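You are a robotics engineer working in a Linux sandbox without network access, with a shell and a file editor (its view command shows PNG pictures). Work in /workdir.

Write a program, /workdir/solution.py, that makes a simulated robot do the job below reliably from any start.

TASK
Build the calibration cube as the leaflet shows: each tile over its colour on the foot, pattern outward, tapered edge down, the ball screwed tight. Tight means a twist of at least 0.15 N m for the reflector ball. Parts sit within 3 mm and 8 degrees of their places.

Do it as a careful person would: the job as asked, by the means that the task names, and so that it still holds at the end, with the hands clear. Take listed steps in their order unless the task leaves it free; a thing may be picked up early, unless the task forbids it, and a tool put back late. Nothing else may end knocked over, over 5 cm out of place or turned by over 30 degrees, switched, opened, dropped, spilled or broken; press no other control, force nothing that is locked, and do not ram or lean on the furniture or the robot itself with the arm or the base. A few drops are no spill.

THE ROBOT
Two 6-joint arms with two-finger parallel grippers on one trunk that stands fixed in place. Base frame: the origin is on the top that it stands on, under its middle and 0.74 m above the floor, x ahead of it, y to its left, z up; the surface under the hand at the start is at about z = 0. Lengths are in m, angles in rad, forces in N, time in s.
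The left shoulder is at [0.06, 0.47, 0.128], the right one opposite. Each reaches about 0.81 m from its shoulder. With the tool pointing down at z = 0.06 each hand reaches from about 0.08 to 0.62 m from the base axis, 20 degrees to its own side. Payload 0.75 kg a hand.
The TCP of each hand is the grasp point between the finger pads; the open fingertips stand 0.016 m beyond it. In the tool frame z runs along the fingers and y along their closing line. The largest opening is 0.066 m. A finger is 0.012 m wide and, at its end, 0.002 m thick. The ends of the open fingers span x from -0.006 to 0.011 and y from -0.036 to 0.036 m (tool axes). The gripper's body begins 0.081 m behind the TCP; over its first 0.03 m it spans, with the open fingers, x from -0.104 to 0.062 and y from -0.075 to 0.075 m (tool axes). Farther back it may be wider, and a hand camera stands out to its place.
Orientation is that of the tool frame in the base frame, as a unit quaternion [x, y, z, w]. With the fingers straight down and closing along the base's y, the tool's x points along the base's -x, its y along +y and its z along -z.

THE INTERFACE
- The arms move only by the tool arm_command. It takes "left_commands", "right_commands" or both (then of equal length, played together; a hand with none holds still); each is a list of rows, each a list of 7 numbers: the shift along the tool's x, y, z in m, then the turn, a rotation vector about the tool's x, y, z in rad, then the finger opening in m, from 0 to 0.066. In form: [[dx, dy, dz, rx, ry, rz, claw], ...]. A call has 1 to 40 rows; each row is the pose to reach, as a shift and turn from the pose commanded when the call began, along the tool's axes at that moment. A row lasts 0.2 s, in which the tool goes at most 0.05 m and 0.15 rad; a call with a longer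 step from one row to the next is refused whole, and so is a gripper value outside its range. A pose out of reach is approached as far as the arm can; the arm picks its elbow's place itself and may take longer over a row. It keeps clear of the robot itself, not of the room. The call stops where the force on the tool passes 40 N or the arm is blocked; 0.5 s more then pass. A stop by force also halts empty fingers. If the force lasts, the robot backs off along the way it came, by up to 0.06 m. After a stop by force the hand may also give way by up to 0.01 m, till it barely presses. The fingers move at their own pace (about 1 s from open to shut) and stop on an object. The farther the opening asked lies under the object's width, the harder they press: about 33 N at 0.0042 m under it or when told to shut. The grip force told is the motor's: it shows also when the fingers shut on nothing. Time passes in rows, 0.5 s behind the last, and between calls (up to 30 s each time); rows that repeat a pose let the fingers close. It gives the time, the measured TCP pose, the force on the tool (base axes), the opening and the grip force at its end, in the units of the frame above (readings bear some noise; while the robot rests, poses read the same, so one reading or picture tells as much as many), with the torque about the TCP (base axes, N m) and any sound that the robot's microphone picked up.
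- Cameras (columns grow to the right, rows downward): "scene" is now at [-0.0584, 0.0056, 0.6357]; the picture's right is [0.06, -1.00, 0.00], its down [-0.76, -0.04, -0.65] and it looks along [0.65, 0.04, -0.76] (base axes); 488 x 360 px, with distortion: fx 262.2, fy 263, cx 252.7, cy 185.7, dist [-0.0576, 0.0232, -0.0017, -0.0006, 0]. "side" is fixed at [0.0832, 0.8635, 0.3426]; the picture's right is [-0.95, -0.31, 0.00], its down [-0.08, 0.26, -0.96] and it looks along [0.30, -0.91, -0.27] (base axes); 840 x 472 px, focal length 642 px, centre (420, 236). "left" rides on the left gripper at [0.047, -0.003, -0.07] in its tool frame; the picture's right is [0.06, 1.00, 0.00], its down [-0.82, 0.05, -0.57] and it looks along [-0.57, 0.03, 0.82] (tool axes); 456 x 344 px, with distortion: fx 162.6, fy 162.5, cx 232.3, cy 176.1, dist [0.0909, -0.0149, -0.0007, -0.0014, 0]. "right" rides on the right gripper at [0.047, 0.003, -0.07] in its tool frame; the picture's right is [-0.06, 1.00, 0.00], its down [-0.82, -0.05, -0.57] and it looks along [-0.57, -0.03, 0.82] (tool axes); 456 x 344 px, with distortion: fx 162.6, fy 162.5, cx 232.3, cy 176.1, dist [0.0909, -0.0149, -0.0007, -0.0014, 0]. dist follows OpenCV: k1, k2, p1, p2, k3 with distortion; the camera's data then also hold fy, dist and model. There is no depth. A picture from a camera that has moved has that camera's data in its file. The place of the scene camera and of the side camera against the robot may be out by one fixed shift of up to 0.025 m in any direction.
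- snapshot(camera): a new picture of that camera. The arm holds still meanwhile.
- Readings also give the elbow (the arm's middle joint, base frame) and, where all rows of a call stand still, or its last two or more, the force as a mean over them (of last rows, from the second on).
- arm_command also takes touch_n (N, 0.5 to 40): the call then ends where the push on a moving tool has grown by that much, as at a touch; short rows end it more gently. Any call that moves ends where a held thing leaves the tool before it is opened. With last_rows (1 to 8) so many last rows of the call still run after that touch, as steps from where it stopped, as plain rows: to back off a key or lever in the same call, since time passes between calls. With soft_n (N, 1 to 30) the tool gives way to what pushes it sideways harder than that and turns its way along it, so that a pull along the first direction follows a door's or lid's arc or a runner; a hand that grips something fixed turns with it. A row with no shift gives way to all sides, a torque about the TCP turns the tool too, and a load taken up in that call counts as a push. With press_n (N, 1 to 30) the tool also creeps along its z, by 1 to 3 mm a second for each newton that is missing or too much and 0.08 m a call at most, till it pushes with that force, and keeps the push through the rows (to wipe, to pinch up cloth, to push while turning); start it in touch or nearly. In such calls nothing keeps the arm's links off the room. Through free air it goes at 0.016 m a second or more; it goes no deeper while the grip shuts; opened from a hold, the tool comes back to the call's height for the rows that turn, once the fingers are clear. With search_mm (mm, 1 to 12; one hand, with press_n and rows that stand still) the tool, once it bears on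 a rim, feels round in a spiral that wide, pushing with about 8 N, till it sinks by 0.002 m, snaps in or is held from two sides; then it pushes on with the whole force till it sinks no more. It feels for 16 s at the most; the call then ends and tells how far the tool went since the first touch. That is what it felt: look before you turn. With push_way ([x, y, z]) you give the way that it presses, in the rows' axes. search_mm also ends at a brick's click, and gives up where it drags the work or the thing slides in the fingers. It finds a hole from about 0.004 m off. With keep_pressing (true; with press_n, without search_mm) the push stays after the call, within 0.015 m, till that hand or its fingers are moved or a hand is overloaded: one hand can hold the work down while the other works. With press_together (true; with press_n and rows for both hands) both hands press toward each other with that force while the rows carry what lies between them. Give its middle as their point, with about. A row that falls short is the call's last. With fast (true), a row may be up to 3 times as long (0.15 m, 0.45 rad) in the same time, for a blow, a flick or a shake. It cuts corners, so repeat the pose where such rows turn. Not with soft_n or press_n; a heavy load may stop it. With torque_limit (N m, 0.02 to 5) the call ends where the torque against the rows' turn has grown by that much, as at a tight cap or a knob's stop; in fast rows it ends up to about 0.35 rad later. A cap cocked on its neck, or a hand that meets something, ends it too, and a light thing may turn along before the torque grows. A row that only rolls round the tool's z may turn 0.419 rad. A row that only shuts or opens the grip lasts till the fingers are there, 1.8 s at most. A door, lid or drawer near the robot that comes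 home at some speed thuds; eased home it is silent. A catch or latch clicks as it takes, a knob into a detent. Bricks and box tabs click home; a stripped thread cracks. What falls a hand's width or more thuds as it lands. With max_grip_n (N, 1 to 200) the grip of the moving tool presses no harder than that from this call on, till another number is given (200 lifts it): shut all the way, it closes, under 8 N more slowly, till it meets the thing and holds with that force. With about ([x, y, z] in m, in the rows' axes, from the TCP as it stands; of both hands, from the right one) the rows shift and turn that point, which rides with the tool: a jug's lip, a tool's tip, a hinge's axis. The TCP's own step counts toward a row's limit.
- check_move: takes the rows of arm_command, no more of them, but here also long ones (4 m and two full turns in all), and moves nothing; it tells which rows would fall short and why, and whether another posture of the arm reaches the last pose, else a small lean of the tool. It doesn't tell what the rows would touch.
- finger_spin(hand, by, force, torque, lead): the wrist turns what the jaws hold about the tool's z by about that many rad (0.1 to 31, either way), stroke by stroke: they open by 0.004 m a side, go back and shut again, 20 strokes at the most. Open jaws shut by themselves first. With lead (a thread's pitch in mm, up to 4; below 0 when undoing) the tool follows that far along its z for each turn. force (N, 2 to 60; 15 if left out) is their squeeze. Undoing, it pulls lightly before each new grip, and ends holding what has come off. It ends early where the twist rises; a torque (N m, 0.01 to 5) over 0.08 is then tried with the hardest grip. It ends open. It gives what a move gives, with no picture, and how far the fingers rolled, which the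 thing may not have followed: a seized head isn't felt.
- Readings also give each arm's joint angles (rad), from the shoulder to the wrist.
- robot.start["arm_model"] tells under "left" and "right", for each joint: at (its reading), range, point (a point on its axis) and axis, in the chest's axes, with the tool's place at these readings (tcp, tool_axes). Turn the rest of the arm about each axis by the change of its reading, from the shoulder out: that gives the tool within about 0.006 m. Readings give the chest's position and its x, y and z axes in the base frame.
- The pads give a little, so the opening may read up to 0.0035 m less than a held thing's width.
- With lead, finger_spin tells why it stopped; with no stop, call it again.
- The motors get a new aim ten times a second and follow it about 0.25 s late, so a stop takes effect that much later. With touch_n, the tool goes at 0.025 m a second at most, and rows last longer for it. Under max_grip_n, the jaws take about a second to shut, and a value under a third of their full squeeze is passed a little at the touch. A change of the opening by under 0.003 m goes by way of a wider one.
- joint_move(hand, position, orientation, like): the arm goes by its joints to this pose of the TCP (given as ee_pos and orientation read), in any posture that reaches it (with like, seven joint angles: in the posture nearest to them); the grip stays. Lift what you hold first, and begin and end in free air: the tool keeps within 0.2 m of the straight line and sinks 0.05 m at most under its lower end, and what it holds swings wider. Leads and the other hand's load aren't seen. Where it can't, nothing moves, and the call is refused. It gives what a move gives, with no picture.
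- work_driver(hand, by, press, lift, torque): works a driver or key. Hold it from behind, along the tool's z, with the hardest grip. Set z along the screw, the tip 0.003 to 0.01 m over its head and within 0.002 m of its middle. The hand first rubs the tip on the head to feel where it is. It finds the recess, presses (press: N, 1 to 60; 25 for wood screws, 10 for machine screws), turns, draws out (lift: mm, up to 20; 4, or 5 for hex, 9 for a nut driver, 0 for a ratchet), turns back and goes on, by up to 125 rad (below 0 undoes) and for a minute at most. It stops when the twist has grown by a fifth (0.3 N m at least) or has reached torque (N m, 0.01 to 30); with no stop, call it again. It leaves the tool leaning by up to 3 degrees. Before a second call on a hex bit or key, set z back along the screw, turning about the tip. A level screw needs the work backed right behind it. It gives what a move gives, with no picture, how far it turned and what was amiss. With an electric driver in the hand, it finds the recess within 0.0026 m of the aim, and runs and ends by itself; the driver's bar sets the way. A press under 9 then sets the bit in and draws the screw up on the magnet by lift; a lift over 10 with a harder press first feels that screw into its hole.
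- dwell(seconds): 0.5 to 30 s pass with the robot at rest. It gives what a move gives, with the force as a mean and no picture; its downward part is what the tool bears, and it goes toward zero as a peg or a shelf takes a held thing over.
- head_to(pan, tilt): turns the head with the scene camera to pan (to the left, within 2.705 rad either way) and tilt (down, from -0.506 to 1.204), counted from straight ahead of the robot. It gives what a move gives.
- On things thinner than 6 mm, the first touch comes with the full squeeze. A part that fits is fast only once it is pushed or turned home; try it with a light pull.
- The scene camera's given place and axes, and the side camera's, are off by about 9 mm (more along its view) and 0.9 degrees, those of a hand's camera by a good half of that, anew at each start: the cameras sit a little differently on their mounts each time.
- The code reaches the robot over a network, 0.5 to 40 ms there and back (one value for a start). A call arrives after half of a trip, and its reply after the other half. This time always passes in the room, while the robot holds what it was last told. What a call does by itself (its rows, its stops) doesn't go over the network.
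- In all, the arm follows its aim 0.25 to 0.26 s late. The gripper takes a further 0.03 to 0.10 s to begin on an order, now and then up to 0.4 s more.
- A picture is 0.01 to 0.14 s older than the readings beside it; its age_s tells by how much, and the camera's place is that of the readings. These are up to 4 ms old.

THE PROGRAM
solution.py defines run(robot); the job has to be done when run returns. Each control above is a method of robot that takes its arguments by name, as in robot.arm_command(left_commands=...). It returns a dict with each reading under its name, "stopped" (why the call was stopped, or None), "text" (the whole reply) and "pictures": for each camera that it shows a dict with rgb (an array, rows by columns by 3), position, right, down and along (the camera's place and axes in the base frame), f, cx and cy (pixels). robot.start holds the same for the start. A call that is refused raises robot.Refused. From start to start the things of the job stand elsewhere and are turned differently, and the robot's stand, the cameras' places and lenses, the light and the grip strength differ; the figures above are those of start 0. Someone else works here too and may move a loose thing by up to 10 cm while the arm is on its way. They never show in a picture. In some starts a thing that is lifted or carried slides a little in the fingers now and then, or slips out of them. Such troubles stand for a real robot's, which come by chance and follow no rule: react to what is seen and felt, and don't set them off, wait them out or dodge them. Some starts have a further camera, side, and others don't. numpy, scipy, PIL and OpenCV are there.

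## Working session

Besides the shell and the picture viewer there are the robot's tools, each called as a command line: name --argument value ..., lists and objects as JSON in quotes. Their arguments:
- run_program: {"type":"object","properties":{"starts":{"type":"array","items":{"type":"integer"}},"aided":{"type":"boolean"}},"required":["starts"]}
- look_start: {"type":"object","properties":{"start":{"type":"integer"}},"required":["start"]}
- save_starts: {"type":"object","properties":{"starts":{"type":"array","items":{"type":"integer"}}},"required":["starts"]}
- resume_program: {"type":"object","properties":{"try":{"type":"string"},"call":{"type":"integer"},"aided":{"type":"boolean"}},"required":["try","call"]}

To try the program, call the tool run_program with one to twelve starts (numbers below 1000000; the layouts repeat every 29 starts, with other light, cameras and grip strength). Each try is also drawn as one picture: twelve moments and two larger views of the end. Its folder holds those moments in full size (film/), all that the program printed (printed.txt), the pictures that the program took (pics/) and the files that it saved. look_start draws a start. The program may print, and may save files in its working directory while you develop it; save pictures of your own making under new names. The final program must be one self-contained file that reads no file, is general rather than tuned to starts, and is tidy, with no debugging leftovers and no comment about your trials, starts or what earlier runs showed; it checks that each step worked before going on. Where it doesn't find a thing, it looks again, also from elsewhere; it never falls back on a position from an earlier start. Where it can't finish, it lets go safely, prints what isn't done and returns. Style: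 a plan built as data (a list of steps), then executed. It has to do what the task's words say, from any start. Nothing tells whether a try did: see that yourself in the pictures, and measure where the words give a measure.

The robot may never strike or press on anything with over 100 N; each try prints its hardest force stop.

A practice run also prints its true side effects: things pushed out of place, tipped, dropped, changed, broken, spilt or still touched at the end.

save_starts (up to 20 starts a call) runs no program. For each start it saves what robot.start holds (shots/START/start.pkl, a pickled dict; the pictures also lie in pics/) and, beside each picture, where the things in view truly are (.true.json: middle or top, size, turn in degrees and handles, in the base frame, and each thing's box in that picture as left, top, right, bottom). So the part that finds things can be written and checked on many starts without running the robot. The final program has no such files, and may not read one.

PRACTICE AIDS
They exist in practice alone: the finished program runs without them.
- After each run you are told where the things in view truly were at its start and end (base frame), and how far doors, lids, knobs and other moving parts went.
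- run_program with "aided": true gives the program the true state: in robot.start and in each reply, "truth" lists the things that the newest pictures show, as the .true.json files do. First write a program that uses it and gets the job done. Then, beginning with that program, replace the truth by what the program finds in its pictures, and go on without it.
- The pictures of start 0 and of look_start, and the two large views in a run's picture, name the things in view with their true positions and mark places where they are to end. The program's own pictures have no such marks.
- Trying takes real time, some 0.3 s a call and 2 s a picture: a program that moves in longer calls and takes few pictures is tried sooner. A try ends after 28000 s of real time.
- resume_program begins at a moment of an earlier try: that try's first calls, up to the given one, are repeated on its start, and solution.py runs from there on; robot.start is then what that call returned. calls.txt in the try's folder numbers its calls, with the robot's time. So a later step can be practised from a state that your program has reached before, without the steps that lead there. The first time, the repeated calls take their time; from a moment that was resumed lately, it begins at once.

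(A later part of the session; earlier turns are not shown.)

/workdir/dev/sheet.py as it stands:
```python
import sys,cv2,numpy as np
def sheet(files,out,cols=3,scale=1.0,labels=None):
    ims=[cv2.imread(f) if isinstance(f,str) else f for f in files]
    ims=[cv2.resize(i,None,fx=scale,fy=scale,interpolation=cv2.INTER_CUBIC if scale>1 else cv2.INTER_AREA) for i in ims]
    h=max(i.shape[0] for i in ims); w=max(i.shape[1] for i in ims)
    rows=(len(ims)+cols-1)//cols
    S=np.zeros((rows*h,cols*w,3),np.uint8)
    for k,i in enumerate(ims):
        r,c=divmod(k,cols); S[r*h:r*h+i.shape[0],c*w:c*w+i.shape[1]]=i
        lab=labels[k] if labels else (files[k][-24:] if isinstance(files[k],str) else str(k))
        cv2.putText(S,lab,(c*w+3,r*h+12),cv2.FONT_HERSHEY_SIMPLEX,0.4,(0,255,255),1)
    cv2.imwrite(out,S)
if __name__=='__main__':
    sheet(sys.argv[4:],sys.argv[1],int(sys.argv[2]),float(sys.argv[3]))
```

```bash
cd /workdir && cat src/40_arm.py src/50_parts.py
```

```text
# ---------------------------------------------------------------- the arms

UP = np.array([0.0, 0.0, 1.0])
DOWN = turn(y=np.pi)                    # fingers straight down, camera on the robot's side
WIDE = 0.066
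PAD = shift(0.004, 0, 0.014)            # where the fingertips pinch, in the tool frame
MOUNT = {"left": step(np.r_[np.array([48, -2.7, -70]) * MM, np.array([-28.08, -26.46, 83.6]) * DEG]),
         "right": step(np.r_[np.array([48, 2.7, -70]) * MM, np.array([-26.88, -28.55, 90.18]) * DEG])}
DEAD_BAND = np.array([3.5, 14, -8, 3, 3, 3]) * 1e-3       # of each joint, from its friction (rad)
SHAKE = (2, 1.3, 2.2, 2, 2, 2), (0.32, 0.8, 1.2, 0.8, 0.8, 0.8)    # a glide's first and last shake, in dead bands
JOINTS = [0, 1, 3, 4, 5, 6]
FOLDED = np.array([-0.18, -0.28, 1.83, 0, 1.6, -0.18])      # the left arm's posture out of the way
WRIST = (0, 0, -0.2)


class Trouble(Exception):
    """A step did not work."""


class NoWay(Trouble):
    """A move was not begun, as there is no way for it."""


class Arm:
    """One arm with its gripper and camera. It learns from its pictures how far its readings are out."""

    def __init__(self, robot, side):
        self.robot, self.side = robot, side
        model = robot.start["arm_model"][side]
        chest = pose(robot.start["chest position"], np.array(robot.start["chest axes"]).T)
        self.zero, self.limits = np.array(model["at"])[JOINTS], np.array(model["range"])[JOINTS]
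        self.points = carry(chest, model["point"])[JOINTS]
        self.axes = np.array(model["axis"])[JOINTS] @ chest[:3, :3].T
        self.axes /= np.linalg.norm(self.axes, axis=1)[:, None]
        self.home = chest @ pose(model["tcp"], Rotation.from_matrix(np.array(model["tool_axes"]).T).as_matrix())
        self.shoulder = self.points[1]
        self.sense = np.sign(self.axes[5] @ self.home[:3, 2])       # of the last joint, about the tool's z
        self.mount = MOUNT[side]
        self.bias = np.zeros(9)         # an offset of each joint, then a shift of the whole arm
        self.doubt = np.diag(np.r_[np.array([0.7, 0.7, 0.7, 2.5, 2.5, 3]) * DEG, np.array([8, 8, 4]) * MM] ** 2)
        self.opening, self.calibrated = WIDE, False
        self.held, self.grasp = None, None
        self.parked = FOLDED * [np.sign(self.shoulder[1]), 1, 1, 1, 1, np.sign(self.shoulder[1])]
        self.note(robot.start)
        self.aim, self.slack = self.joints, 6.0

    def forward(self, joints):
        """The tool's pose as the motors read it, and its Jacobian."""
        T, points, axes = np.eye(4), [], []
        for point, axis, angle in zip(self.points, self.axes, joints - self.zero):
            points.append(T[:3, :3] @ point + T[:3, 3])
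            axes.append(T[:3, :3] @ axis)
            spin = cv2.Rodrigues(axis * angle)[0]
            T = T @ pose(point - spin @ point, spin)
        T = T @ self.home
        return T, np.vstack([np.cross(axes, T[:3, 3] - points).T, np.transpose(axes)])

    def tool_at(self, joints):
        return shift(*self.bias[6:]) @ self.forward(joints + self.bias[:6])[0]

    @property
    def tool(self):
        return self.tool_at(self.joints)

    @property
    def camera(self):
        return self.tool @ self.mount

    @property
    def is_parked(self):
        return norm(self.aim - self.parked) < 0.01

    @property
    def hold(self):
        """The pose of the held part in the tool frame."""
        return inv(self.grasp.tool)

    @hold.setter
    def hold(self, T):
        self.grasp = replace(self.grasp, tool=inv(T))

    @property
    def has_lost(self):
        return self.held is not None and self.width < self.grasp.width - 0.008

    def learn(self, tool):
        """Takes in a sighting of the tool's true pose (a Kalman filter)."""
        self.doubt = self.doubt + np.diag(np.r_[np.full(6, 0.03 * DEG), np.full(3, 0.4 * MM)] ** 2)
        slopes = np.c_[self.forward(self.joints + self.bias[:6])[1], np.eye(6)[:, :3]]
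        gain = self.doubt @ slopes.T @ np.linalg.inv(slopes @ self.doubt @ slopes.T + np.diag(spread(0.25, 0.12) ** 2))
        self.bias = self.bias + gain @ gap(self.tool, tool)
        self.doubt = self.doubt - gain @ slopes @ self.doubt

    def solve(self, read, joints):
        """Joint angles near the given ones at which the motors read this pose, or None."""
        for _ in range(25):
            T, jacobian = self.forward(joints)
            miss = gap(T, read)
            if norm(miss) < 1e-6:
                return joints
            change = np.linalg.solve(jacobian.T @ jacobian + 1e-6 * np.eye(6), jacobian.T @ miss)
            joints = joints + change / max(1, 2 * np.abs(change).max())
        return None

    def posture(self, tool, near=None):
        """Elbow-up joint angles that truly give this tool pose, or None."""
        tool = shift(*-self.bias[6:]) @ tool
        wrist = carry(tool, WRIST) - self.shoulder
        if not 0.15 < norm(wrist) < 0.608:
            return None
        if near is None:
            was = carry(self.home, WRIST) - self.shoulder
            swing = wrap(np.arctan2(wrist[1], wrist[0]) - np.arctan2(was[1], was[0])) * np.sign(self.axes[0, 2])
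            seed = np.array([self.zero[0] + swing, 0.2, 1.4, 0, 1.5, 0])
            seed[5] = as_step(inv(self.forward(seed)[0]) @ tool)[3:] @ self.home[:3, :3].T @ self.axes[5]
        joints = self.solve(tool, seed if near is None else near + self.bias[:6])
        if joints is None:
            return None
        joints = joints - self.bias[:6]
        if near is None:
            joints[3:] = wrap(joints[3:] * [1, -1, 1] + [np.pi, 0, np.pi] if wrap(joints[4]) < 0 else joints[3:])
        inside = (joints > self.limits[:, 0] + 0.02) & (joints < self.limits[:, 1] - 0.02)
        return joints if inside.all() and abs(joints[3]) < 2.7 and joints[4] > 0.15 else None

    def line(self, joints, target):
        """Postures along a straight line of the tool, or None."""
        start = self.tool_at(joints)
        way = gap(start, target)
        count = int(max(norm(way[:3]) / 0.02, norm(way[3:]) / 0.2)) + 1
        path = []
        for part in np.outer(np.arange(1, count + 1) / count, way):
            joints = self.posture(nudged(start, part), joints)
            if joints is None:
                return None
            path.append(joints)
        return path

    def strain(self, joints):
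        """How near a posture is to the arm's limits: 0 if it is far from them."""
        stretch = norm(carry(self.forward(joints)[0], WRIST) - self.shoulder)
        over = [(stretch - 0.55) / 0.022, (0.22 - stretch) / 0.03, (abs(joints[5]) - 2.3) / 0.25, (abs(joints[3]) - 1.2) / 0.3,
                (0.6 - joints[4]) / 0.2, (joints[4] - 1.9) / 0.12]
        return float((np.maximum(over, 0) ** 2).sum())

    def ways_out(self, joints):
        """Ever safer ways to leave a posture: at once, upward, and upward and then folded."""
        tool = self.tool_at(joints)
        inward = (self.shoulder - tool[:3, 3])[:2] / norm((self.shoulder - tool[:3, 3])[:2])
        lines = (self.line(joints, shift(*inward * pull, max(0.23 - tool[2, 3], 0.02)) @ tool) for pull in (0, 0.03, 0.06, 0.1))
        up = next(filter(None, lines), [])[::-3][::-1]
        return [[], up, [*up, np.r_[joints[0], FOLDED[1:5], joints[5]]]]

    def shape(self, joints):
        """Points on the hand and on what it holds."""
        points = hand_skin(self.grasp.width if self.held else self.opening)
        if self.held:
            points = np.vstack([points, carry(self.hold, self.held.skin)])
        return carry(self.tool_at(joints), points)

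    def bulk(self):
        """The hand and what it holds, as a scene."""
        hand = PALM + finger_model(self.grasp.width if self.held else self.opening), self.tool
        return [hand, (self.held.model, self.tool @ self.hold)] if self.held else [hand]

    def note(self, reply):
        side = self.side
        read = pose(reply[side + "_ee_pos"], Rotation.from_quat(reply[side + "_orientation"]).as_matrix())
        joints = np.array(reply[side + "_joint angles"])[JOINTS]
        solved = self.solve(read, joints)
        self.joints = joints if solved is None else solved
        self.width, self.reply = reply[side + "_width"], reply

    def command(self, rows, aim, **options):
        """One call of the arm that is to end at this aim; tells why it stopped, if it did."""
        rows = [[*map(float, row), self.opening] for row in rows]
        self.note(self.robot.arm_command(**{self.side + "_commands": rows}, **options))
        stopped = self.reply["stopped"] or ("short of its aim" if "out of reach" in self.reply["text"] else None)
        if stopped:
            self.aim, self.slack = self.joints, 6.0
        else:
            self.aim, self.slack = aim, min(self.slack + 0.05 + (np.abs(aim - self.aim)[:5].max() / 0.15) ** 2, 6.0)
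        if self.has_lost:
            raise Trouble(f"the {self.held.name} slipped out of the fingers")
        return stopped

    def send(self, path, **options):
        """Runs the aim through these postures, one a row."""
        for first in range(0, len(path), 40):
            part, origin = path[first:first + 40], inv(self.forward(self.aim)[0])
            stopped = self.command([as_step(origin @ self.forward(joints)[0]) for joints in part], part[-1], **options)
            if stopped:
                raise Trouble(f"the {self.side} arm was {stopped}")

    def roll(self, angle, pace=0.4, rest=0, **options):
        """Turns the tool about its own axis by less than half a turn, and then keeps still for some rows."""
        count = int(abs(angle) / pace) + 1
        rows = [(0, 0, 0, 0, 0, angle * min(k / count, 1)) for k in range(1, count + rest + 1)]
        return self.command(rows, self.aim + np.eye(6)[5] * angle * self.sense, **options)

    def follow(self, postures, pace=0.03, **options):
        """Moves through the postures, by at most `pace` a row."""
        path = []
        for start, end in zip([self.aim, *postures], postures):
            speed = self.forward((start + end) / 2)[1] @ (end - start)
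            count = int(max(norm(speed[:3]) / pace, norm(speed[3:]) / 0.11, np.abs(end - start).max() / 0.11)) + 1
            path += list(np.linspace(start, end, count + 1)[1:])
        self.send(path, **options)

    def way_to(self, target, start=None):
        path = self.line(self.aim if start is None else start, target)
        if path is None:
            raise Trouble(f"the {self.side} arm cannot reach {target[:3, 3].round(3)}")
        return path

    def go(self, target, **options):
        """Moves the tool along a straight line."""
        self.follow(self.way_to(target), **options)

    def glide(self, target, free=True, back=UP):
        """Moves a short way precisely: a fading shake of the aim keeps the joints from sticking.

        In free air it always comes from the side `back`, so that friction acts the same way each time. What is
        then left between the aim and the joints is sag, and the aim is corrected for it.
        """
        start, rise = self.aim, []
        if free and gap(target, self.tool_at(self.aim))[:3] @ back < 0.006:
            rise = self.way_to(shift(*0.014 * back) @ target)
            start, rise = self.way_to(shift(*0.01 * back) @ target, rise[-1])[-1], rise + 2 * rise[-1:]
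        postures = np.array([start, *self.way_to(target, start)])
        count = max(12, 5 * len(postures) - 5)
        shares = np.r_[np.arange(1, count + 1) / count, np.ones(4)] * (len(postures) - 1)
        path = np.transpose([np.interp(shares, range(len(postures)), joint) for joint in postures.T])
        path += np.linspace(*SHAKE, len(path)) * DEAD_BAND * (-1) ** np.arange(len(path))[::-1, None]
        self.send([*rise, *path, postures[-1]])
        if free:
            self.slack = self.slack / (self.slack + 1)
            self.aim = self.aim + self.slack * (self.joints - self.aim)

    def grip(self, opening, **options):
        self.opening = float(np.clip(opening, 0, WIDE))
        self.send([self.aim], **options)

    def look(self):
        picture = Picture(self.robot.snapshot(camera=self.side)["pictures"][self.side])
        picture.cover(*self.fingers())
        if self.held:
            picture.cover(self.held.model, inv(self.mount) @ self.hold)
        return picture

    def fingers(self):
        """The fingers as the hand's camera sees them."""
        return finger_model(round(self.width, 4)), inv(self.mount)

    def find_mount(self, pictures):
        """Finds where the camera sits on the hand from how it sees the open fingers."""
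        fingers, mount = self.fingers()[0], MOUNT[self.side]
        result = fit(lambda x: [(picture, [(fingers, inv(mount @ step(x)))], 1) for picture in pictures],
                     spread((4, 4, 6), 0.5), (40, 25, 14, 7, 3))
        if sum(result.agreeing) > 0.6 * sum(result.expected):
            self.mount = mount @ step(result.x)


# ---------------------------------------------------------------- the parts and how each is handled

LEANS = np.array([0, -10, -20, 10, -30, -40, 20, 30, -50, 40, -60, 50, 60, 70, 80, 90]) * DEG     # below 0: toward the camera
LEAN_COSTS = [0, 0.25, 1, 1.5, 2.25, 4, 5, 9, 10, 12, 14, 15, 18, 21, 24, 28]


@dataclass(eq=False)
class Grasp:
    tool: np.ndarray            # in the part's axes
    width: float                # between the fingers when they are shut on it
    opening: float              # of the fingers round it
    cost: float = 0.0
    passing: bool = False       # it only serves to pass the part to the other hand
    failures: int = 0


@dataclass(eq=False)
class Part:
    name: str
    model: list
    seat: np.ndarray            # its place in the foot's axes
    period: float               # it is the same after this turn about its upright axis
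    pinch: Grasp                # the grasp to fit it with; its pose is that of the fingertips' lowest corner
    sides: int                  # from how many sides that grasp can be taken
    over: float                 # the height over its seat to which it is carried
    rims: tuple                 # the heights over its seat at which it has to enter something
    rests: list                 # how it can lie on the table, upright first
    spares: tuple = ()          # where it can be pinched when it has fallen over
    guard: float = 0.0          # the height over its seat that the fingertips must keep
    sway: float = 3.0           # by how many degrees it may be found to have swung in the fingers
    in_frame: bool = False      # the frame, not the foot, sets its place
    pose: np.ndarray = None     # where it lies
    slot: np.ndarray = None     # a tile's place in the holder
    near_seat: bool = False     # it was last known to be over its seat
    built: bool = False

    def __post_init__(self):
        self.skin = skin(self.model)
        self.middle = (self.skin.min(0) + self.skin.max(0)) / 2
        self.is_tile = self.name.endswith("tile")

    def turns(self):
        """The turns that leave it as it is."""
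        return [turn(z=yaw) for yaw in np.arange(0, 2 * np.pi - DEG, self.period)]

    def grasps(self, rise=0.0):
        """The grasps to fit it with, the cheapest first."""
        for (lean, cost), side in product(zip(LEANS, LEAN_COSTS), np.pi + np.arange(self.sides) * 2 * np.pi / self.sides):
            pinch = shift(z=rise + (2 * np.cos(lean) + 5 * abs(np.sin(lean))) * MM) @ self.pinch.tool
            yield replace(self.pinch, tool=turn(z=side) @ pinch @ turn(y=lean) @ DOWN @ inv(PAD), cost=cost)

    def lifts(self):
        """Grasps from about above, to take it from where it has fallen."""
        found = []
        for spare, spin, lean, roll in product(self.spares, self.turns(), np.arange(0, 360, 15) * DEG, (STILL, REVERSED)):
            pads = spin @ spare.tool @ turn(y=lean) @ DOWN @ roll
            slant = tilt_of(self.pose @ pads @ DOWN)
            if slant < 50 * DEG:
                tool = pads @ shift(z=-5 * MM * np.tan(slant)) @ inv(PAD)
                found.append(replace(spare, tool=tool, cost=spare.cost + (slant / (12 * DEG)) ** 2, passing=True))
        return sorted(found, key=lambda grasp: grasp.cost)

    def stands(self, T):
        """Whether a tile with this pose is in the holder."""
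        return bool(self.is_tile and T is not None and tilt_of(T) < 0.35 and T[2, 3] < 0.015)

    @property
    def standing(self):
        return self.stands(self.pose)

    def with_holder(self, T):
        return self.model + HOLDER if self.stands(T) else self.model


def make_parts():
    frame = Part("frame", FRAME, shift(z=0.06), QUARTER, Grasp(shift(-0.024, 0, 0.024), 0.0583, WIDE), sides=4,
                 over=0.1, rims=(0.009,), rests=[STILL, shift(z=0.0293) @ turn(y=QUARTER), shift(z=0.056) @ turn(y=np.pi)],
                 spares=(Grasp(shift(0.023, 0, 0.008), 0.0583, WIDE),))
    edges = (Grasp(shift(z=0.025), 0.0423, 0.052), Grasp(shift(z=0.013), 0.0423, 0.052, cost=6),
             *(Grasp(shift(0, y, 0.025) @ turn(x=QUARTER), 0.0493, 0.059, cost=4 + abs(y) / 0.004) for y in (0, -0.008, 0.008)))
    tiles = [Part(f"{colour} tile", TILES[colour], turn(z=k * QUARTER) @ shift(0.025, 0, 0.066), 2 * np.pi,
                  Grasp(shift(z=0.028), 0.0423, 0.053), sides=2, over=0.085, rims=(0.05,),
                  rests=[shift(z=0.006), *(shift(z=0.002) @ turn(y=angle) for angle in (QUARTER, -QUARTER))],
                  spares=edges, guard=0.056, in_frame=True)
             for k, colour in enumerate(COLOURS)]
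    lid = Part("lid", LID, shift(z=0.112), QUARTER, Grasp(shift(z=0.01), 0.0211, 0.036), sides=12,
               over=0.052, rims=(0.0265, 0.004), rests=[STILL, shift(z=0.019) @ turn(y=np.pi)],
               spares=(Grasp(shift(z=0.0075), 0.0583, WIDE),), in_frame=True)
    ball = Part("ball", BALL, shift(z=0.138), 30 * DEG, Grasp(shift(z=0.004), 0.0208, 0.04), sides=12,
                over=0.028, rims=(0.0,), rests=[STILL, shift(z=0.0107) @ turn(y=85 * DEG)], sway=0.5)
    return {part.name: part for part in (frame, *tiles, lid, ball)}
```

```bash
cd /workdir && cat src/10_geometry.py src/25_search.py src/30_models.py dev/dbg.py dev/e_drop.py dev/e_fl.py
```

```text
from contextlib import suppress
from dataclasses import dataclass, field, replace
from functools import lru_cache
from itertools import product

import cv2
import numpy as np
from scipy.spatial import ConvexHull
from scipy.spatial.transform import Rotation

MM = 0.001
DEG = np.pi / 180
QUARTER = np.pi / 2
STILL = np.eye(4)


# ---------------------------------------------------------------- poses (4 x 4 matrices)

def pose(place=(0, 0, 0), axes=np.eye(3)):
    T = np.eye(4)
    T[:3, :3], T[:3, 3] = axes, place
    return T


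def step(v):
    """The pose of a shift and a rotation vector."""
    return pose(v[:3], cv2.Rodrigues(np.array(v[3:6], float))[0])


def as_step(T):
    return np.r_[T[:3, 3], Rotation.from_matrix(T[:3, :3]).as_rotvec()]


def shift(x=0.0, y=0.0, z=0.0):
    return pose((x, y, z))


def turn(x=0.0, y=0.0, z=0.0):
    return step((0, 0, 0, x, y, z))


def inv(T):
    return pose(-T[:3, :3].T @ T[:3, 3], T[:3, :3].T)


def carry(T, points):
    return np.asarray(points) @ T[:3, :3].T + T[:3, 3]


def gap(start, end):
    """The shift and the turn, both in the base's axes, from one pose to another."""
    return np.r_[end[:3, 3] - start[:3, 3], cv2.Rodrigues(end[:3, :3] @ start[:3, :3].T)[0].ravel()]


def nudged(T, v):
    """The pose after a shift and a turn on the spot, both in the base's axes."""
    return pose(T[:3, 3] + v[:3], turn(*v[3:6])[:3, :3] @ T[:3, :3])


REVERSED = turn(z=np.pi)


def yaw_of(T):
    return np.arctan2(T[1, 0] - T[0, 1], T[0, 0] + T[1, 1])


def tilt_of(T):
    return np.arccos(np.clip(T[2, 2], -1, 1))


def upright(T):
    """The pose set flat on the table."""
    return shift(*T[:2, 3]) @ turn(z=yaw_of(T))


def wrap(angle, period=2 * np.pi):
    return (angle + period / 2) % period - period / 2


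def spread(place, angle):
    """Standard deviations of a step, from mm and degrees (one number or three of each)."""
    return np.r_[np.ones(3) * place * MM, np.ones(3) * angle * DEG]


def norm(v):
    return float(np.linalg.norm(v))


def is_near(T, other, place, angle):
    """Whether two poses are within so many mm and degrees of each other."""
    return norm(gap(T, other) / spread(place, angle)) < 1


# ---------------------------------------------------------------- searching a whole picture

TONES = np.array([[1, 0, -1], [0.6, -1.2, 0.6], [0.2, 0.2, 0.2]], np.float32).T


def wood_of(picture):
    """The colour that the table has in this picture."""
    rgb = picture.rgb[::4, ::4][picture.valid[::4, ::4]]
    red, green, blue = rgb.T
    wooden = (red > 70) & (green < red) & (green > 0.7 * red) & (blue < 0.85 * green) & (blue > 0.45 * green)
    return np.median(rgb[wooden], axis=0) if wooden.any() else np.array(PAINT["wood"], np.float32)


def unlikeness(picture, scenes, corners):
    """By how much the hues and shades of each scene differ from the picture's, within the outline of some points."""
    ring = cv2.convexHull(picture.project(corners).clip(0, 1000).astype(np.int32))
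    left, top, width, height = cv2.boundingRect(ring)
    pixels = np.stack(np.meshgrid(np.arange(left - 3, left + width + 3), np.arange(top - 3, top + height + 3)), -1)
    inside = cv2.fillConvexPoly(np.zeros(pixels.shape[:2], np.uint8), ring - pixels[0, 0].astype(np.int32), 1) > 0

    def features(rgb):
        light = rgb[inside].sum(1, keepdims=True) + 30
        return np.c_[rgb[inside] / light @ TONES[:, :2], 0.5 * light / light.mean()]

    seen = features(picture.paints(pixels))
    drawn = (np.nan_to_num(cast(scene, picture.rays(pixels).reshape(-1, 3))[1], nan=100) for scene in scenes)
    return np.array([norm(features(cv2.GaussianBlur(colour.reshape(*inside.shape, 3), (0, 0), 1.5)) - seen)
                     for colour in drawn]) / np.sqrt(inside.sum())


def discount(picture, model, T):
    """Leaves out of all searching where a model, posed in the camera, shows as it should."""
    corners = picture.project(carry(T, np.vstack([solid.corners for solid in model])))
    (left, top), (right, bottom) = np.clip([corners.min(0), corners.max(0)], 0, picture.valid.shape[::-1]).astype(int)
    pixels = np.stack(np.meshgrid(np.arange(left, right), np.arange(top, bottom)), -1)
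    if not pixels.size:
        return
    depth, drawn = cast([(model, T)], picture.rays(pixels).reshape(-1, 3))
    seen = picture.paints(pixels)
    drawn, near = drawn.reshape(seen.shape), np.ones((7, 7))
    low, high = cv2.erode(np.nan_to_num(drawn, nan=0), near), cv2.dilate(np.nan_to_num(drawn, nan=255), near)
    shade = np.clip(seen.sum(2) / high.sum(2), 0.6, 1)[..., None]
    usual = ((seen > shade * low - 30) & (seen < shade * high + 45)).all(2)
    picture.open[top:bottom, left:right] *= ~(usual & np.isfinite(depth).reshape(usual.shape))


def match(picture, camera, model, poses, reach):
    """Slides renderings of a model over the table, up to `reach` from each pose; gives (likeness, pose) of each."""
    eye, view, wood = camera[:3, 3], inv(camera), np.array(PAINT["wood"], np.float32)
    corners = np.vstack([solid.corners for solid in model if solid.paint])
    size = np.ptp(corners, axis=0).max()
    cell, anchor = size / 28, carry(poses[0], (corners.min(0) + corners.max(0)) / 2)
    ways = np.array([carry(T, corners) for T in poses]) - eye
    if ways[..., 2].max() > -0.02 or norm(anchor - eye) > 2.6 * (eye[2] - anchor[2]):
        return []
    shadow = eye + ways * (anchor[2] - eye[2]) / ways[..., 2:] - anchor
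    half, slide = int(np.abs(shadow).max() / cell) + 4, int(reach / cell) + 1
    ticks = np.arange(-half - slide, half + slide + 1) * cell
    rays = carry(view, anchor + np.stack(np.broadcast_arrays(ticks[:, None], ticks, 0.0), -1))
    pixels = picture.project(rays)
    shown = cv2.remap(picture.open, pixels.astype(np.float32), None, cv2.INTER_NEAREST)[..., None]
    seen = cv2.GaussianBlur(((picture.paints(pixels) - wood) * shown).astype(np.float32) @ TONES, (0, 0), 0.8)
    energy = (seen ** 2).sum(2)
    if (energy > 50 ** 2).sum() < 20:
        return []
    rays = rays[slide:-slide, slide:-slide]
    blur = np.hypot(0.8, 1.6 * norm(anchor - eye) / picture.f / cell)
    found = []
    for T in poses:
        colour = cast([(model, view @ T)], (rays / rays[..., 2:]).reshape(-1, 3))[1].reshape(rays.shape).astype(np.float32)
        drawn = np.nan_to_num(colour - wood) @ TONES
        around = cv2.dilate(drawn.any(2).astype(np.float32), np.ones((7, 7))) * ~np.isnan(colour[..., 0])
        drawn = cv2.GaussianBlur(drawn, (0, 0), blur)
        likeness = 2 * cv2.matchTemplate(seen, drawn, cv2.TM_CCORR) / (
            (drawn ** 2).sum() + cv2.matchTemplate(energy, around, cv2.TM_CCORR) + 1)
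        x, y = np.unravel_index(likeness.argmax(), likeness.shape)
        found.append((float(likeness[x, y]), shift((x - slide) * cell, (y - slide) * cell) @ T))
    return found


def search(picture, camera, model, rests, period, centre, reach, allowed=lambda T: True):
    """Where a model lies on the table within `reach` of a place: (likeness, pose), the likeliest first."""
    count = int(reach / (0.125 * camera[2, 3])) + 1
    ticks = (2 * np.arange(count) + 1 - count) * reach / count
    middle = np.mean([solid.middle for solid in model], axis=0)
    found = []
    for x, y, rest in product(ticks + centre[0], ticks + centre[1], rests):
        rest = shift(*-carry(rest, middle)[:2]) @ rest
        poses = [shift(x, y) @ turn(z=yaw) @ rest for yaw in np.arange(0, period - DEG, 18 * DEG)]
        found += sorted(match(picture, camera, model, poses, reach / count), key=lambda f: -f[0])[:2]
    kept = []
    for _, T in sorted((f for f in found if allowed(f[1])), key=lambda f: -f[0])[:8]:
        at = shift(*carry(T, middle))
        poses = [at @ turn(z=yaw * DEG) @ inv(at) @ T for yaw in (0, -4, 4, -8, 8, -12, 12)]
        likeness, T = max(match(picture, camera, model, poses, 0.012), key=lambda f: f[0], default=(0, T))
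        if not any(is_near(T, other, 10, 15) for _, other in kept):
            kept.append((likeness, T))
    return sorted(kept, key=lambda f: -f[0])


# ---------------------------------------------------------------- shapes (sizes in mm)

def box(x, y, z, paint=None, traced=True):
    return Solid(np.array(list(product(x, y, z))) * MM, paint, traced)


def cylinder(radius, z, paint=None, sides=24):
    around = np.arange(sides) * 2 * np.pi / sides
    return Solid(np.array([(radius * np.cos(a), radius * np.sin(a), c) for a in around for c in z]) * MM, paint)


def joined(*solids, paint=None):
    return Solid(np.vstack([solid.corners for solid in solids]), paint)


COLOURS = ("blue", "yellow", "red", "green")        # anticlockwise round the foot, from its x axis


def foot_model():
    top, ink = 14, (14, 14.02)
    model = [box((-65, 65), (-65, 65), (top - 0.02, top), "white", traced=False),
             box((-64.9, 64.9), (-64.9, 64.9), (0, top - 0.1)), cylinder(20, (top, 19)), cylinder(14, (19, 60)),
             box((-8, 8), (-8, 8), (60, 69)), cylinder(3.3, (69, 139), sides=8)]
    for k, colour in enumerate(COLOURS):
        model.append(box((39, 59.8), (-26, 26), ink, colour).moved(turn(z=k * QUARTER)))
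    for x, y, side in product((-46.8, 46.8), (-46.8, 46.8), (-13, 13)):
        model.append(box((x, x + side), (y, y + side), ink, "black"))
    return model


def frame_model():
    post = [((22.1, 29.3), (22.1, 29.3)), ((27.3, 29.3), (18.6, 22.1)), ((18.6, 22.1), (27.3, 29.3)),
            ((20.7, 22.7), (18.6, 22.1)), ((18.6, 22.1), (20.7, 22.7))]
    quarter = [box(x, y, (6, 56), "black") for x, y in post] + [box((8.4, 29.3), (-29.3, 29.3), (0, 6), "black")]
    return [solid.moved(turn(z=k * QUARTER)) for k in range(4) for solid in quarter]


def lid_model():
    return [box((-29.3, 29.3), (-29.3, 29.3), (4, 9), "black"), box((-19.7, 19.7), (-19.7, 19.7), (0, 4), "black"),
            cylinder(11, (9, 19), "black")]


def ball_model():
    k = np.arange(200) + 0.5
    up, around = 1 - k / 100, k * np.pi * (3 - np.sqrt(5))
    globe = np.c_[np.sqrt(1 - up ** 2) * np.cos(around), np.sqrt(1 - up ** 2) * np.sin(around), up]
    return [Solid((globe * 12.6 + [0, 0, 25.5]) * MM, "ball"),
            joined(cylinder(10.9, (0.4, 11)), cylinder(5, (0, 14)), paint="black")]


def tile_model(colour):
    """A tile standing on its tapered edge, with its pattern toward +x."""
    return [joined(box((-2, 2), (-21.5, 21.5), (2.3, 50)), box((-0.8, 0.8), (-20.4, 20.4), (0, 1)), paint=colour),
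            box((2, 2.02), (-18.1, 18.1), (3.4, 39.6), "white"), box((2.02, 2.04), (-14.8, 14.8), (6.7, 36.3), "black"),
            box((2.04, 2.06), (-10.5, 10.5), (11, 32))]


@lru_cache(maxsize=32)
def finger_model(opening):
    """The ends of the two fingers in the tool frame, with the rest of them as mere cover."""
    ends = np.array([(8.92, -0.1, 16), (-0.89, -0.1, 16), (8.92, 1.68, 16), (-0.89, 1.68, 16)])
    roots = np.array([(15.1, 2.9, -14), (-11.68, 2.9, -14), (15.1, 14.45, -14), (-11.68, 14.45, -14)])
    link = np.array([(x, y, z) for x, z in ((17, -30), (34, -45), (2, -45), (27, -58)) for y in (6, 30)])
    pieces = [(np.r_[ends, roots], "black"), (np.r_[roots + [0, 0, 0.1], ends + 2.2 * (roots - ends)], None), (link, None)]
    return [Solid((corners * MM + [0, opening / 2, 0]) * [1, side, 1], paint) for side in (-1, 1) for corners, paint in pieces]


FOOT, FRAME, LID, BALL = foot_model(), frame_model(), lid_model(), ball_model()
TILES = {colour: tile_model(colour) for colour in COLOURS}
UPENDED = shift(z=0.05) @ turn(x=np.pi)     # a tile end for end
OVERTURNED = shift(z=0.013) @ turn(y=np.pi)     # the lid with its plate in the same place
PITCH = 0.066                           # from one slot of the tiles' holder to the next
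HOLDER = [box((side * 2.3, side * 22), (-36, 36), (-6, 12), "holder", traced=False) for side in (-1, 1)]   # round one tile
LEAFLET = [joined(box((0, 30), (-210, 210), (0, 0.1)), box((26, 30), (-210, 210), (49.9, 50)), paint="white"),
           joined(box((26, 193), (-209, 209), (0, 50)), box((137, 140), (-210, 210), (264, 265)))]
PALM = [box((-104, 65), (-78, 78), (-160, -81)), box((25, 72), (-25, 25), (-95, -50)), cylinder(50, (-250, -160), sides=8)]
TRUNK = [cylinder(58, (0, 50), sides=12), cylinder(42, (50, 130), sides=12),
         joined(cylinder(32, (110, 120), sides=8), cylinder(28, (400, 410), sides=8).moved(shift(-0.12)))]
WALL = [box((0, 100), (-900, 900), (0, 900))]
ARM_BASE = [cylinder(115, (0, 22), sides=12), cylinder(82, (22, 180), sides=12)]


# ---------------------------------------------------------------- room between things

def skin(model, spacing=0.01):
    """Points all over the surface of a model."""
    points = []
    for solid in model:
        for a, b, c in solid.corners[ConvexHull(solid.corners).simplices]:
            n = int(max(norm(b - a), norm(c - b), norm(a - c)) / spacing) + 1
            points += [a + (i * (b - a) + j * (c - a)) / n for i in range(n + 1) for j in range(n + 1 - i)]
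    points = np.array(points)
    return points[np.unique((points / spacing * 2).round(), axis=0, return_index=True)[1]]


@lru_cache(maxsize=16)
def hand_skin(opening):
    fingers = finger_model(opening)
    return np.vstack([skin(PALM, 0.02), skin(fingers), *(solid.corners for solid in fingers)])


def clearances(points, scene, enough=0.03):
    """How near the points come to each model of a scene, and to the table; `enough` at the most."""
    found = []
    for model, T in scene:
        local, least = carry(inv(T), points), enough
        corners = np.vstack([solid.corners for solid in model])
        local = local[((local > corners.min(0) - enough) & (local < corners.max(0) + enough)).all(1)]
        for solid in model if len(local) else ():
            least = min(least, (local @ solid.planes[:, :3].T + solid.planes[:, 3]).max(1).min())
        found.append(least)
    return np.array([*found, min(points[:, 2].min(), enough)])

import pickle as _pk, time as _time, traceback as _tb
np.set_printoptions(precision=1, suppress=True, linewidth=250)
_S=dict(n=0,calls=0,name='',truth={},clock=0,job=None); _LOG=open('log.txt','w',buffering=1)
def log(*a): print(f"[{_S['calls']:4d} {_S['clock']:5.0f}]",*a,file=_LOG)
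def mmdeg(v): return np.r_[v[:3]*1000,np.degrees(v[3:6])]
def pp(T): return None if T is None else mmdeg(as_step(T))
class _Robot:
    def __init__(s,r): s._r=r; s.start=r.start; s.Refused=r.Refused; s.seen(r.start)
    def seen(s,r):
        for t in r.get('truth') or []:
            old=_S['truth'].get(t['name']); _S['truth'][t['name']]=t
            if old is None or norm(np.array(old['centre'])-t['centre'])>.0025 or abs(old['tilt']-t['tilt'])>3: log('      TRUTH',t['name'],t['centre'],'yaw',t['yaw'],'tilt',t['tilt'])
            else: _S['truth'][t['name']]=old
    def __getattr__(s,name):
        def call(**k):
            r=getattr(s._r,name)(**k); _S['calls']+=1; _S['clock']=r.get('clock',_S['clock']); s.seen(r)
            heard=[l for l in r['text'].split('\n') if 'heard' in l or 'sound' in l]
            heard+=[l for l in r['text'].split('\n') if 'out of reach' in l]
            if r.get('stopped') or heard: log('   !!',name,r.get('stopped'),heard)
            if name=='snapshot':
                p=dict(r['pictures'][k['camera']]); _S['n']+=1; _S['name']=f"s{_S['n']:03d}"
                cv2.imwrite(_S['name']+'.jpg',np.asarray(p.pop('rgb'))[...,::-1],[cv2.IMWRITE_JPEG_QUALITY,97,cv2.IMWRITE_JPEG_SAMPLING_FACTOR,cv2.IMWRITE_JPEG_SAMPLING_FACTOR_444])
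                _pk.dump(dict(pic=p,truth=r.get('truth'),state=_state(_S['job']),camera=k['camera'],calls=_S['calls']),open(_S['name']+'.pkl','wb'))
            return r
        return call
def _state(J):
    A=lambda a:{k:(v.name if k=='held' and v else vars(v) if k=='grasp' and v else v) for k,v in vars(a).items() if k not in('robot','reply')}
    names={id(m):n for n,m in dict(WALL=WALL,TRUNK=TRUNK,ARM_BASE=ARM_BASE,LEAFLET=LEAFLET,HOLDER=HOLDER).items()}
    return dict(arms=[A(a) for a in J.arms],parts={n:dict(pose=p.pose,slot=p.slot,near_seat=p.near_seat,built=p.built,seat=p.seat) for n,p in J.parts.items()},table=J.table,foot=J.foot,play=J.play,eye=J.eye,fixtures=[(names[id(m)],T) for m,T in J.fixtures])
def _restore(J,st):
    J.table=st.get('table') or (np.array([-.05,-.55]),np.array([.62,.55])); J.foot,J.play,J.eye=st['foot'],st['play'],st['eye']; J.fixtures=[(globals()[n],T) for n,T in st['fixtures']]
    for n,d in st['parts'].items(): vars(J.parts[n]).update(d)
    for a,d in zip(J.arms,st['arms']): vars(a).update(d); a.held=J.parts.get(d['held']); a.grasp=Grasp(**d['grasp']) if d.get('grasp') else None
def overlay(pic,scene,count):
    im=(255*(pic.rgb[...,::-1]/255)**0.7).astype(np.uint8)
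    for k in range(count):
        P,n,at,ok=trace(pic,scene,k,3)
        uv=pic.project(carry(scene[k][1],P)); m=np.abs((uv*n).sum(1)-at)
        for p,o,e in zip(uv,ok,m):
            cv2.circle(im,tuple(int(round(c*16)) for c in p),14,(0,255,0) if o and e<1.3 else (0,0,255) if not o else (255,0,255),-1,cv2.LINE_AA,4)
    cv2.imwrite('o'+_S['name'][1:]+'.jpg',im,[1,80])
_fit=fit; _Q=[0]
def fit(views,prior,*a,**k):
    r=_fit(views,prior,*a,**k)
    if not _Q[0]:
        overlay(*views(r.x)[-1])
        log('     fit',_S['name'],*[f'{a}/{b}' for a,b in zip(r.agreeing,r.expected)],*[mmdeg(r.x[i:i+6]) for i in range(0,len(r.x)-5,6)])
    return r
_measure=World.measure
def measure(s,arm,part,picture,guesses,*a,**k):
    _Q[0]=1
    try: share,T=_measure(s,arm,part,picture,guesses,*a,**k)
    finally: _Q[0]=0
    if T is not None:
        v=inv(arm.camera); overlay(picture,[(part.with_holder(T)+s.beside(arm,part),v@T),arm.fingers(),*((m,v@p) for m,p in s.cube()+s.loose(part))],1)
    log('     measure',_S['name'],part.name,len(guesses),round(share,2),*([] if T is None else [mmdeg(gap(guesses[0],T)),'mid',carry(T,part.middle)*1000,'tilt',round(tilt_of(T)/DEG)]))
    return share,T
World.measure=measure
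def _hook(cls,name,after=None,before=None):
    f=getattr(cls,name)
    def g(s,*a,**k):
        if before: log(name,*before(s,*a,**k))
        try: r=f(s,*a,**k)
        except Trouble as e: log('  TROUBLE in',name,e); raise
        if after: log(' ',name,*after(r,s,*a,**k))
        return r
    setattr(cls,name,g); return f,g
def _F(a): r=a.reply; return ['F',r[a.side+'_wrist_force'],'Mz',r[a.side+'_torque'][2],'w',round(a.width*1000,1)]
_hook(Job,'bring',lambda r,s,arm,spin,h,nudge=(0,0),free=True:[round(h*1000,1),'' if free else 'guided','seen',mmdeg(r),*_F(arm)])
_G=lambda g:g and ['passing'*g.passing,'cost',round(g.cost,1),pp(g.tool),'lean',round(tilt_of(g.tool@inv(DOWN))/DEG)]
_hook(Job,'choose',lambda r,s,p:[p.name,r[0].side,*_G(r[1]),'slant',round(tilt_of(p.pose@r[1].tool@DOWN)/DEG)])
_hook(Job,'candidates',lambda r,s,p,*a,**k:[p.name,*[f'{carry(T,p.middle)*1000}t{tilt_of(T)/DEG:.0f}' for T in r[:4]]])
_hook(Job,'find_foot',lambda r,s,*a:[pp(r)])
_hook(Job,'best_meeting',lambda r,s,a,p,g:[pp(r),*_G(g)])
_hook(Job,'way_round',lambda r,s,*a:[r and pp(r[0])])
_hook(Job,'identify',lambda r,s,*a:[r])
_hook(Job,'check_hold',lambda r,s,a:[r,pp(a.grasp.tool)])
_hook(Job,'hand_over',lambda r,s,a:[r.side])
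_hook(Job,'set_down',lambda r,s,a:[])
_hook(Job,'calibrate',lambda r,s,a:[a.side,'bias',a.bias[:6]/DEG,a.bias[6:]*1000,'foot',pp(s.foot)])
_hook(Job,'settle',lambda r,s,a,T:[mmdeg(as_step(inv(T)@a.tool))])
_hook(Job,'take',lambda r,s,a,p,g:[p.name,*_F(a)])
_hook(Job,'standing_out',lambda r,s,*a:[r])
_hook(Job,'is_seated',lambda r,s,p:[p.name,r])
_hook(Job,'follow_ball',lambda r,s,a,p:[round(p.seat[2,3]*1000,1),'foot',pp(s.foot)])
_hook(Job,'travel',lambda r,s,a,q:[a.side,np.round(a.aim/DEG)])
_hook(Job,'recover',None,lambda s:[])
_hook(Arm,'roll',lambda r,a,ang,*x,**k:[round(ang,2),'J6',round(a.joints[5],3),'lag',round((a.aim[5]-a.joints[5])*1000),'z',round(a.tool[2,3]*1000,1),*_F(a)])
def _step(k,title,action):
    def go(J,*a):
        log('=====',k,title); _pk.dump(dict(state=_state(J),calls=_S['calls']),open(f'step{k}_{_S["calls"]}.pkl','wb')); return action(J,*a)
    return go
PLAN[:]=[(t,_step(k,t,f),*a) for k,(t,f,*a) in enumerate(PLAN)]
_init=Job.__init__
RESUME=None
def _new(s,robot):
    _init(s,robot); _S['job']=s
    if RESUME: 
        _restore(s,RESUME)
        for a in s.arms: a.note(robot.start)
Job.__init__=_new
_run=run
def run(robot):
    try: _run(_Robot(robot))
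    except Exception: log(_tb.format_exc()); raise
    log('END cpu',_time.process_time())

# practice only: let go of parts on purpose, to exercise the recovery
DROP=globals().get('DROP') or dict(names=None,lo=0.01,hi=0.45,p=1.0,seed=0)
_D=dict(rng=None,at={},gone={},n={})
_send=Arm.send
def _dsend(s,path,**k):
    if _D['rng'] is None: _D['rng']=np.random.default_rng([int(abs(s.robot.start['left_ee_pos'][0])*1e4),int(abs(s.robot.start['right_ee_pos'][1])*1e4),DROP['seed']])
    p=s.held
    if p is None or (DROP['names'] and p.name not in DROP['names']): return _send(s,path,**k)
    if p.name not in _D['at'] or (_D['at'][p.name]==8e9 and _D['n'].get(p.name,0)<DROP.get('times',1) and not s.grasp.passing):
        _D['at'][p.name]=_D['rng'].uniform(DROP['lo'],DROP['hi']) if _D['rng'].random()<DROP['p'] else 9e9; _D['gone'][p.name]=0
    last=s.tool_at(s.aim)[:3,3]
    for i,j in enumerate(path):
        now=s.tool_at(j)[:3,3]
        if len(path)<12 or norm(now-last)>0.004: _D['gone'][p.name]+=norm(now-last); last=now
        if _D['gone'][p.name]>_D['at'][p.name]:
            _D['at'][p.name]=9e9; _D['n'][p.name]=_D['n'].get(p.name,0)+1
            _send(s,path[:i+1],**k); log('  DROP',p.name,'at',carry(s.tool@s.hold,p.middle)*1000)
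            s.held=None; s.grip(s.grasp.width+0.006); s.opening=0.0; s.held=p
            try: return _send(s,[s.aim])
            finally: _D['at'][p.name]=8e9
    return _send(s,path,**k)
Arm.send=_dsend
def _lenient(title,action):
    n=[0]
    def go(J,*a):
        n[0]+=1
        try: return action(J,*a)
        except (Trouble,J.robot.Refused) as e:
            if n[0]<4 or not a or not a[0].endswith('tile'): raise
            print('GAVE UP',title,e); J.recover(); J.give_up()
    return go
ATTEMPTS=10
PLAN[:]=[(t,_lenient(t,f),*a) for t,f,*a in PLAN if 'screw' not in t]

DROP=dict(names=['frame','lid'],lo=0.22,hi=0.5,p=1.0,seed=2,times=3)
PLAN[:]=[s for s in PLAN if not any(w in s[0] for w in('tile','ball'))]
```

```bash
cd /workdir && cat dev/vis.py && grep -n "DROP\|TRUTH frame\|TRUTH cube\|is_seated\|TROUBLE" runs/030_start25/log.txt | cut -c1-170 | head -30; grep -n "DROP\|is_seated" runs/030_start23/log.txt | cut -c1-170 | head; python3 dev/sheet.py view/a.png 2 1.5 runs/030_start25/s031.jpg runs/030_start25/s032.jpg
```

```text
import glob,pickle,os,sys,time,json
_src=''.join(open(f).read() for f in sorted(glob.glob('/workdir/src/[1-9]*.py')))
exec(compile(_src,'/workdir/view/_all.py','exec'),globals()); open('/workdir/view/_all.py','w').write(_src)
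sys.path.insert(0,'/workdir/dev')
from sheet import sheet
np.set_printoptions(precision=3,suppress=True,linewidth=190)
def loadp(f):
    d=pickle.load(open(f,'rb')); return Picture(d['pic']),d
def ee(r,h): return pose(r[h+'_ee_pos'],Rotation.from_quat(r[h+'_orientation']).as_matrix())
def mmdeg(v): return np.r_[v[:3]*1000,np.degrees(v[3:6])]
def draw(pic,scene,count=1,zoom=1,gamma=0.7,crop=None,reach=3):
    im=(255*(pic.rgb[...,::-1]/255)**gamma).astype(np.uint8)
    im=cv2.resize(im,None,fx=zoom,fy=zoom,interpolation=cv2.INTER_CUBIC); allp=[]
    for k in range(count):
        P,n,at,ok=trace(pic,scene,k,reach)
        uv=pic.project(carry(scene[k][1],P)); m=np.abs((uv*n).sum(1)-at); allp.append(uv)
        for p,o,e in zip(uv,ok,m):
            cv2.circle(im,tuple(int(round(((c+.5)*zoom-.5)*16)) for c in p),int(16*max(1,zoom*.5)),(0,255,0) if o and e<1.3 else (0,0,255) if not o else (255,0,255),-1,cv2.LINE_AA,4)
    if crop is True:
        a=np.vstack(allp); crop=(*(a.min(0)-25).clip(0),*(a.max(0)+25)) if len(a) else None
    if crop is not None: im=im[int(crop[1]*zoom):int(crop[3]*zoom),int(crop[0]*zoom):int(crop[2]*zoom)]
    return im
def true_pose(t): return shift(*t['centre'][:2],t['foot_top_z'][0])@turn(z=t['yaw']*DEG)
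def truth(s):
    T={}
    for f in glob.glob(f'/workdir/shots/{s%29}/pics/*.true.json'):
        for t in json.load(open(f))['things']: T[t['name']]=t
    return T
def restore(J,st):
    J.table=st.get('table') or (np.array([-.05,-.55]),np.array([.62,.55])); J.foot,J.play,J.eye=st['foot'],st['play'],st['eye']; J.fixtures=[(globals()[n],T) for n,T in st['fixtures']]
    for n,d in st['parts'].items(): vars(J.parts[n]).update(d)
    for a,d in zip(J.arms,st['arms']): vars(a).update(d); a.held=J.parts.get(d['held']); a.grasp=Grasp(**d['grasp']) if d.get('grasp') else None
    return J
class _R: pass
def job(f):
    d=pickle.load(open(glob.glob(f)[0],'rb')); r=_R(); r.start=pickle.load(open('/workdir/shots/0/start.pkl','rb')); J=restore(Job(r),d['state'])
    if 'pic' in d:
        J.pic=Picture(dict(d['pic'],rgb=cv2.imread(glob.glob(f)[0][:-4]+'.jpg')[...,::-1])); J.truth=d['truth']; J.arm=dict(left=J.arms[0],right=J.arms[1]).get(d['camera'])
        if J.arm:
            J.pic.cover(*J.arm.fingers())
            if J.arm.held: J.pic.cover(J.arm.held.model,inv(J.arm.mount)@J.arm.hold)
            J.arm.look=lambda:J.pic
    return J
1:[   0     0]       TRUTH cube frame [0.151, 0.19, 0.028] yaw -176.0 tilt 0
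6:[   0     0]       TRUTH cube lid [0.28, 0.408, 0.009] yaw -15.0 tilt 0
54:[  29   111]       TRUTH cube frame [0.15, 0.192, 0.05] yaw -176.0 tilt 1
55:[  30   112]       TRUTH cube frame [0.148, 0.196, 0.078] yaw -176.0 tilt 2
58:[  32   116]       TRUTH cube frame [0.228, 0.038, 0.188] yaw -96.0 tilt 1
59:[  32   116]   DROP frame at [231.1  38.4 189. ]
60:[  33   118]       TRUTH cube frame [0.215, 0.091, 0.044] yaw 133.0 tilt 90
61:[  34   119]   TROUBLE in travel the frame slipped out of the fingers
75:[  44   166]   TROUBLE in take the left arm cannot reach [0.2 0.1 0.1]
85:[  55   194]       TRUTH cube frame [0.216, 0.092, 0.065] yaw -67.0 tilt 90
86:[  56   196]       TRUTH cube frame [0.214, 0.095, 0.092] yaw -61.0 tilt 89
89:[  58   201]       TRUTH cube frame [0.238, 0.058, 0.211] yaw -165.0 tilt 36
90:[  58   201]   DROP frame at [241.2  58.3 212.1]
91:[  59   202]       TRUTH cube frame [0.253, 0.079, 0.054] yaw 151.0 tilt 56
92:[  60   203]   TROUBLE in travel the frame slipped out of the fingers
113:[  73   276]       TRUTH cube frame [0.265, 0.11, 0.04] yaw 151.0 tilt 104
129:[  87   332]       TRUTH cube frame [0.266, 0.112, 0.061] yaw 150.0 tilt 104
130:[  88   334]       TRUTH cube frame [0.264, 0.114, 0.088] yaw 150.0 tilt 104
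133:[  90   341]       TRUTH cube frame [0.237, 0.025, 0.194] yaw 0.0 tilt 7
136:[  92   342]       TRUTH cube frame [0.239, 0.029, 0.182] yaw 0.0 tilt 4
137:[  92   342]   DROP frame at [241.8  28.8 182.4]
138:[  93   344]       TRUTH cube frame [0.238, 0.042, 0.091] yaw 3.0 tilt 25
139:[  94   346]   TROUBLE in bring the frame slipped out of the fingers
149:[ 101   360]   is_seated frame False
175:[ 116   495]   TROUBLE in travel the right arm was short of its aim
203:[ 133   632]   TROUBLE in travel the right arm was short of its aim
231:[ 150   768]   TROUBLE in travel the right arm was short of its aim
259:[ 167   900]   TROUBLE in travel the right arm was short of its aim
287:[ 184  1036]   TROUBLE in travel the right arm was short of its aim
315:[ 201  1177]   TROUBLE in travel the right arm was short of its aim
59:[  32   112]   DROP frame at [320.1 -62.5 185.3]
```

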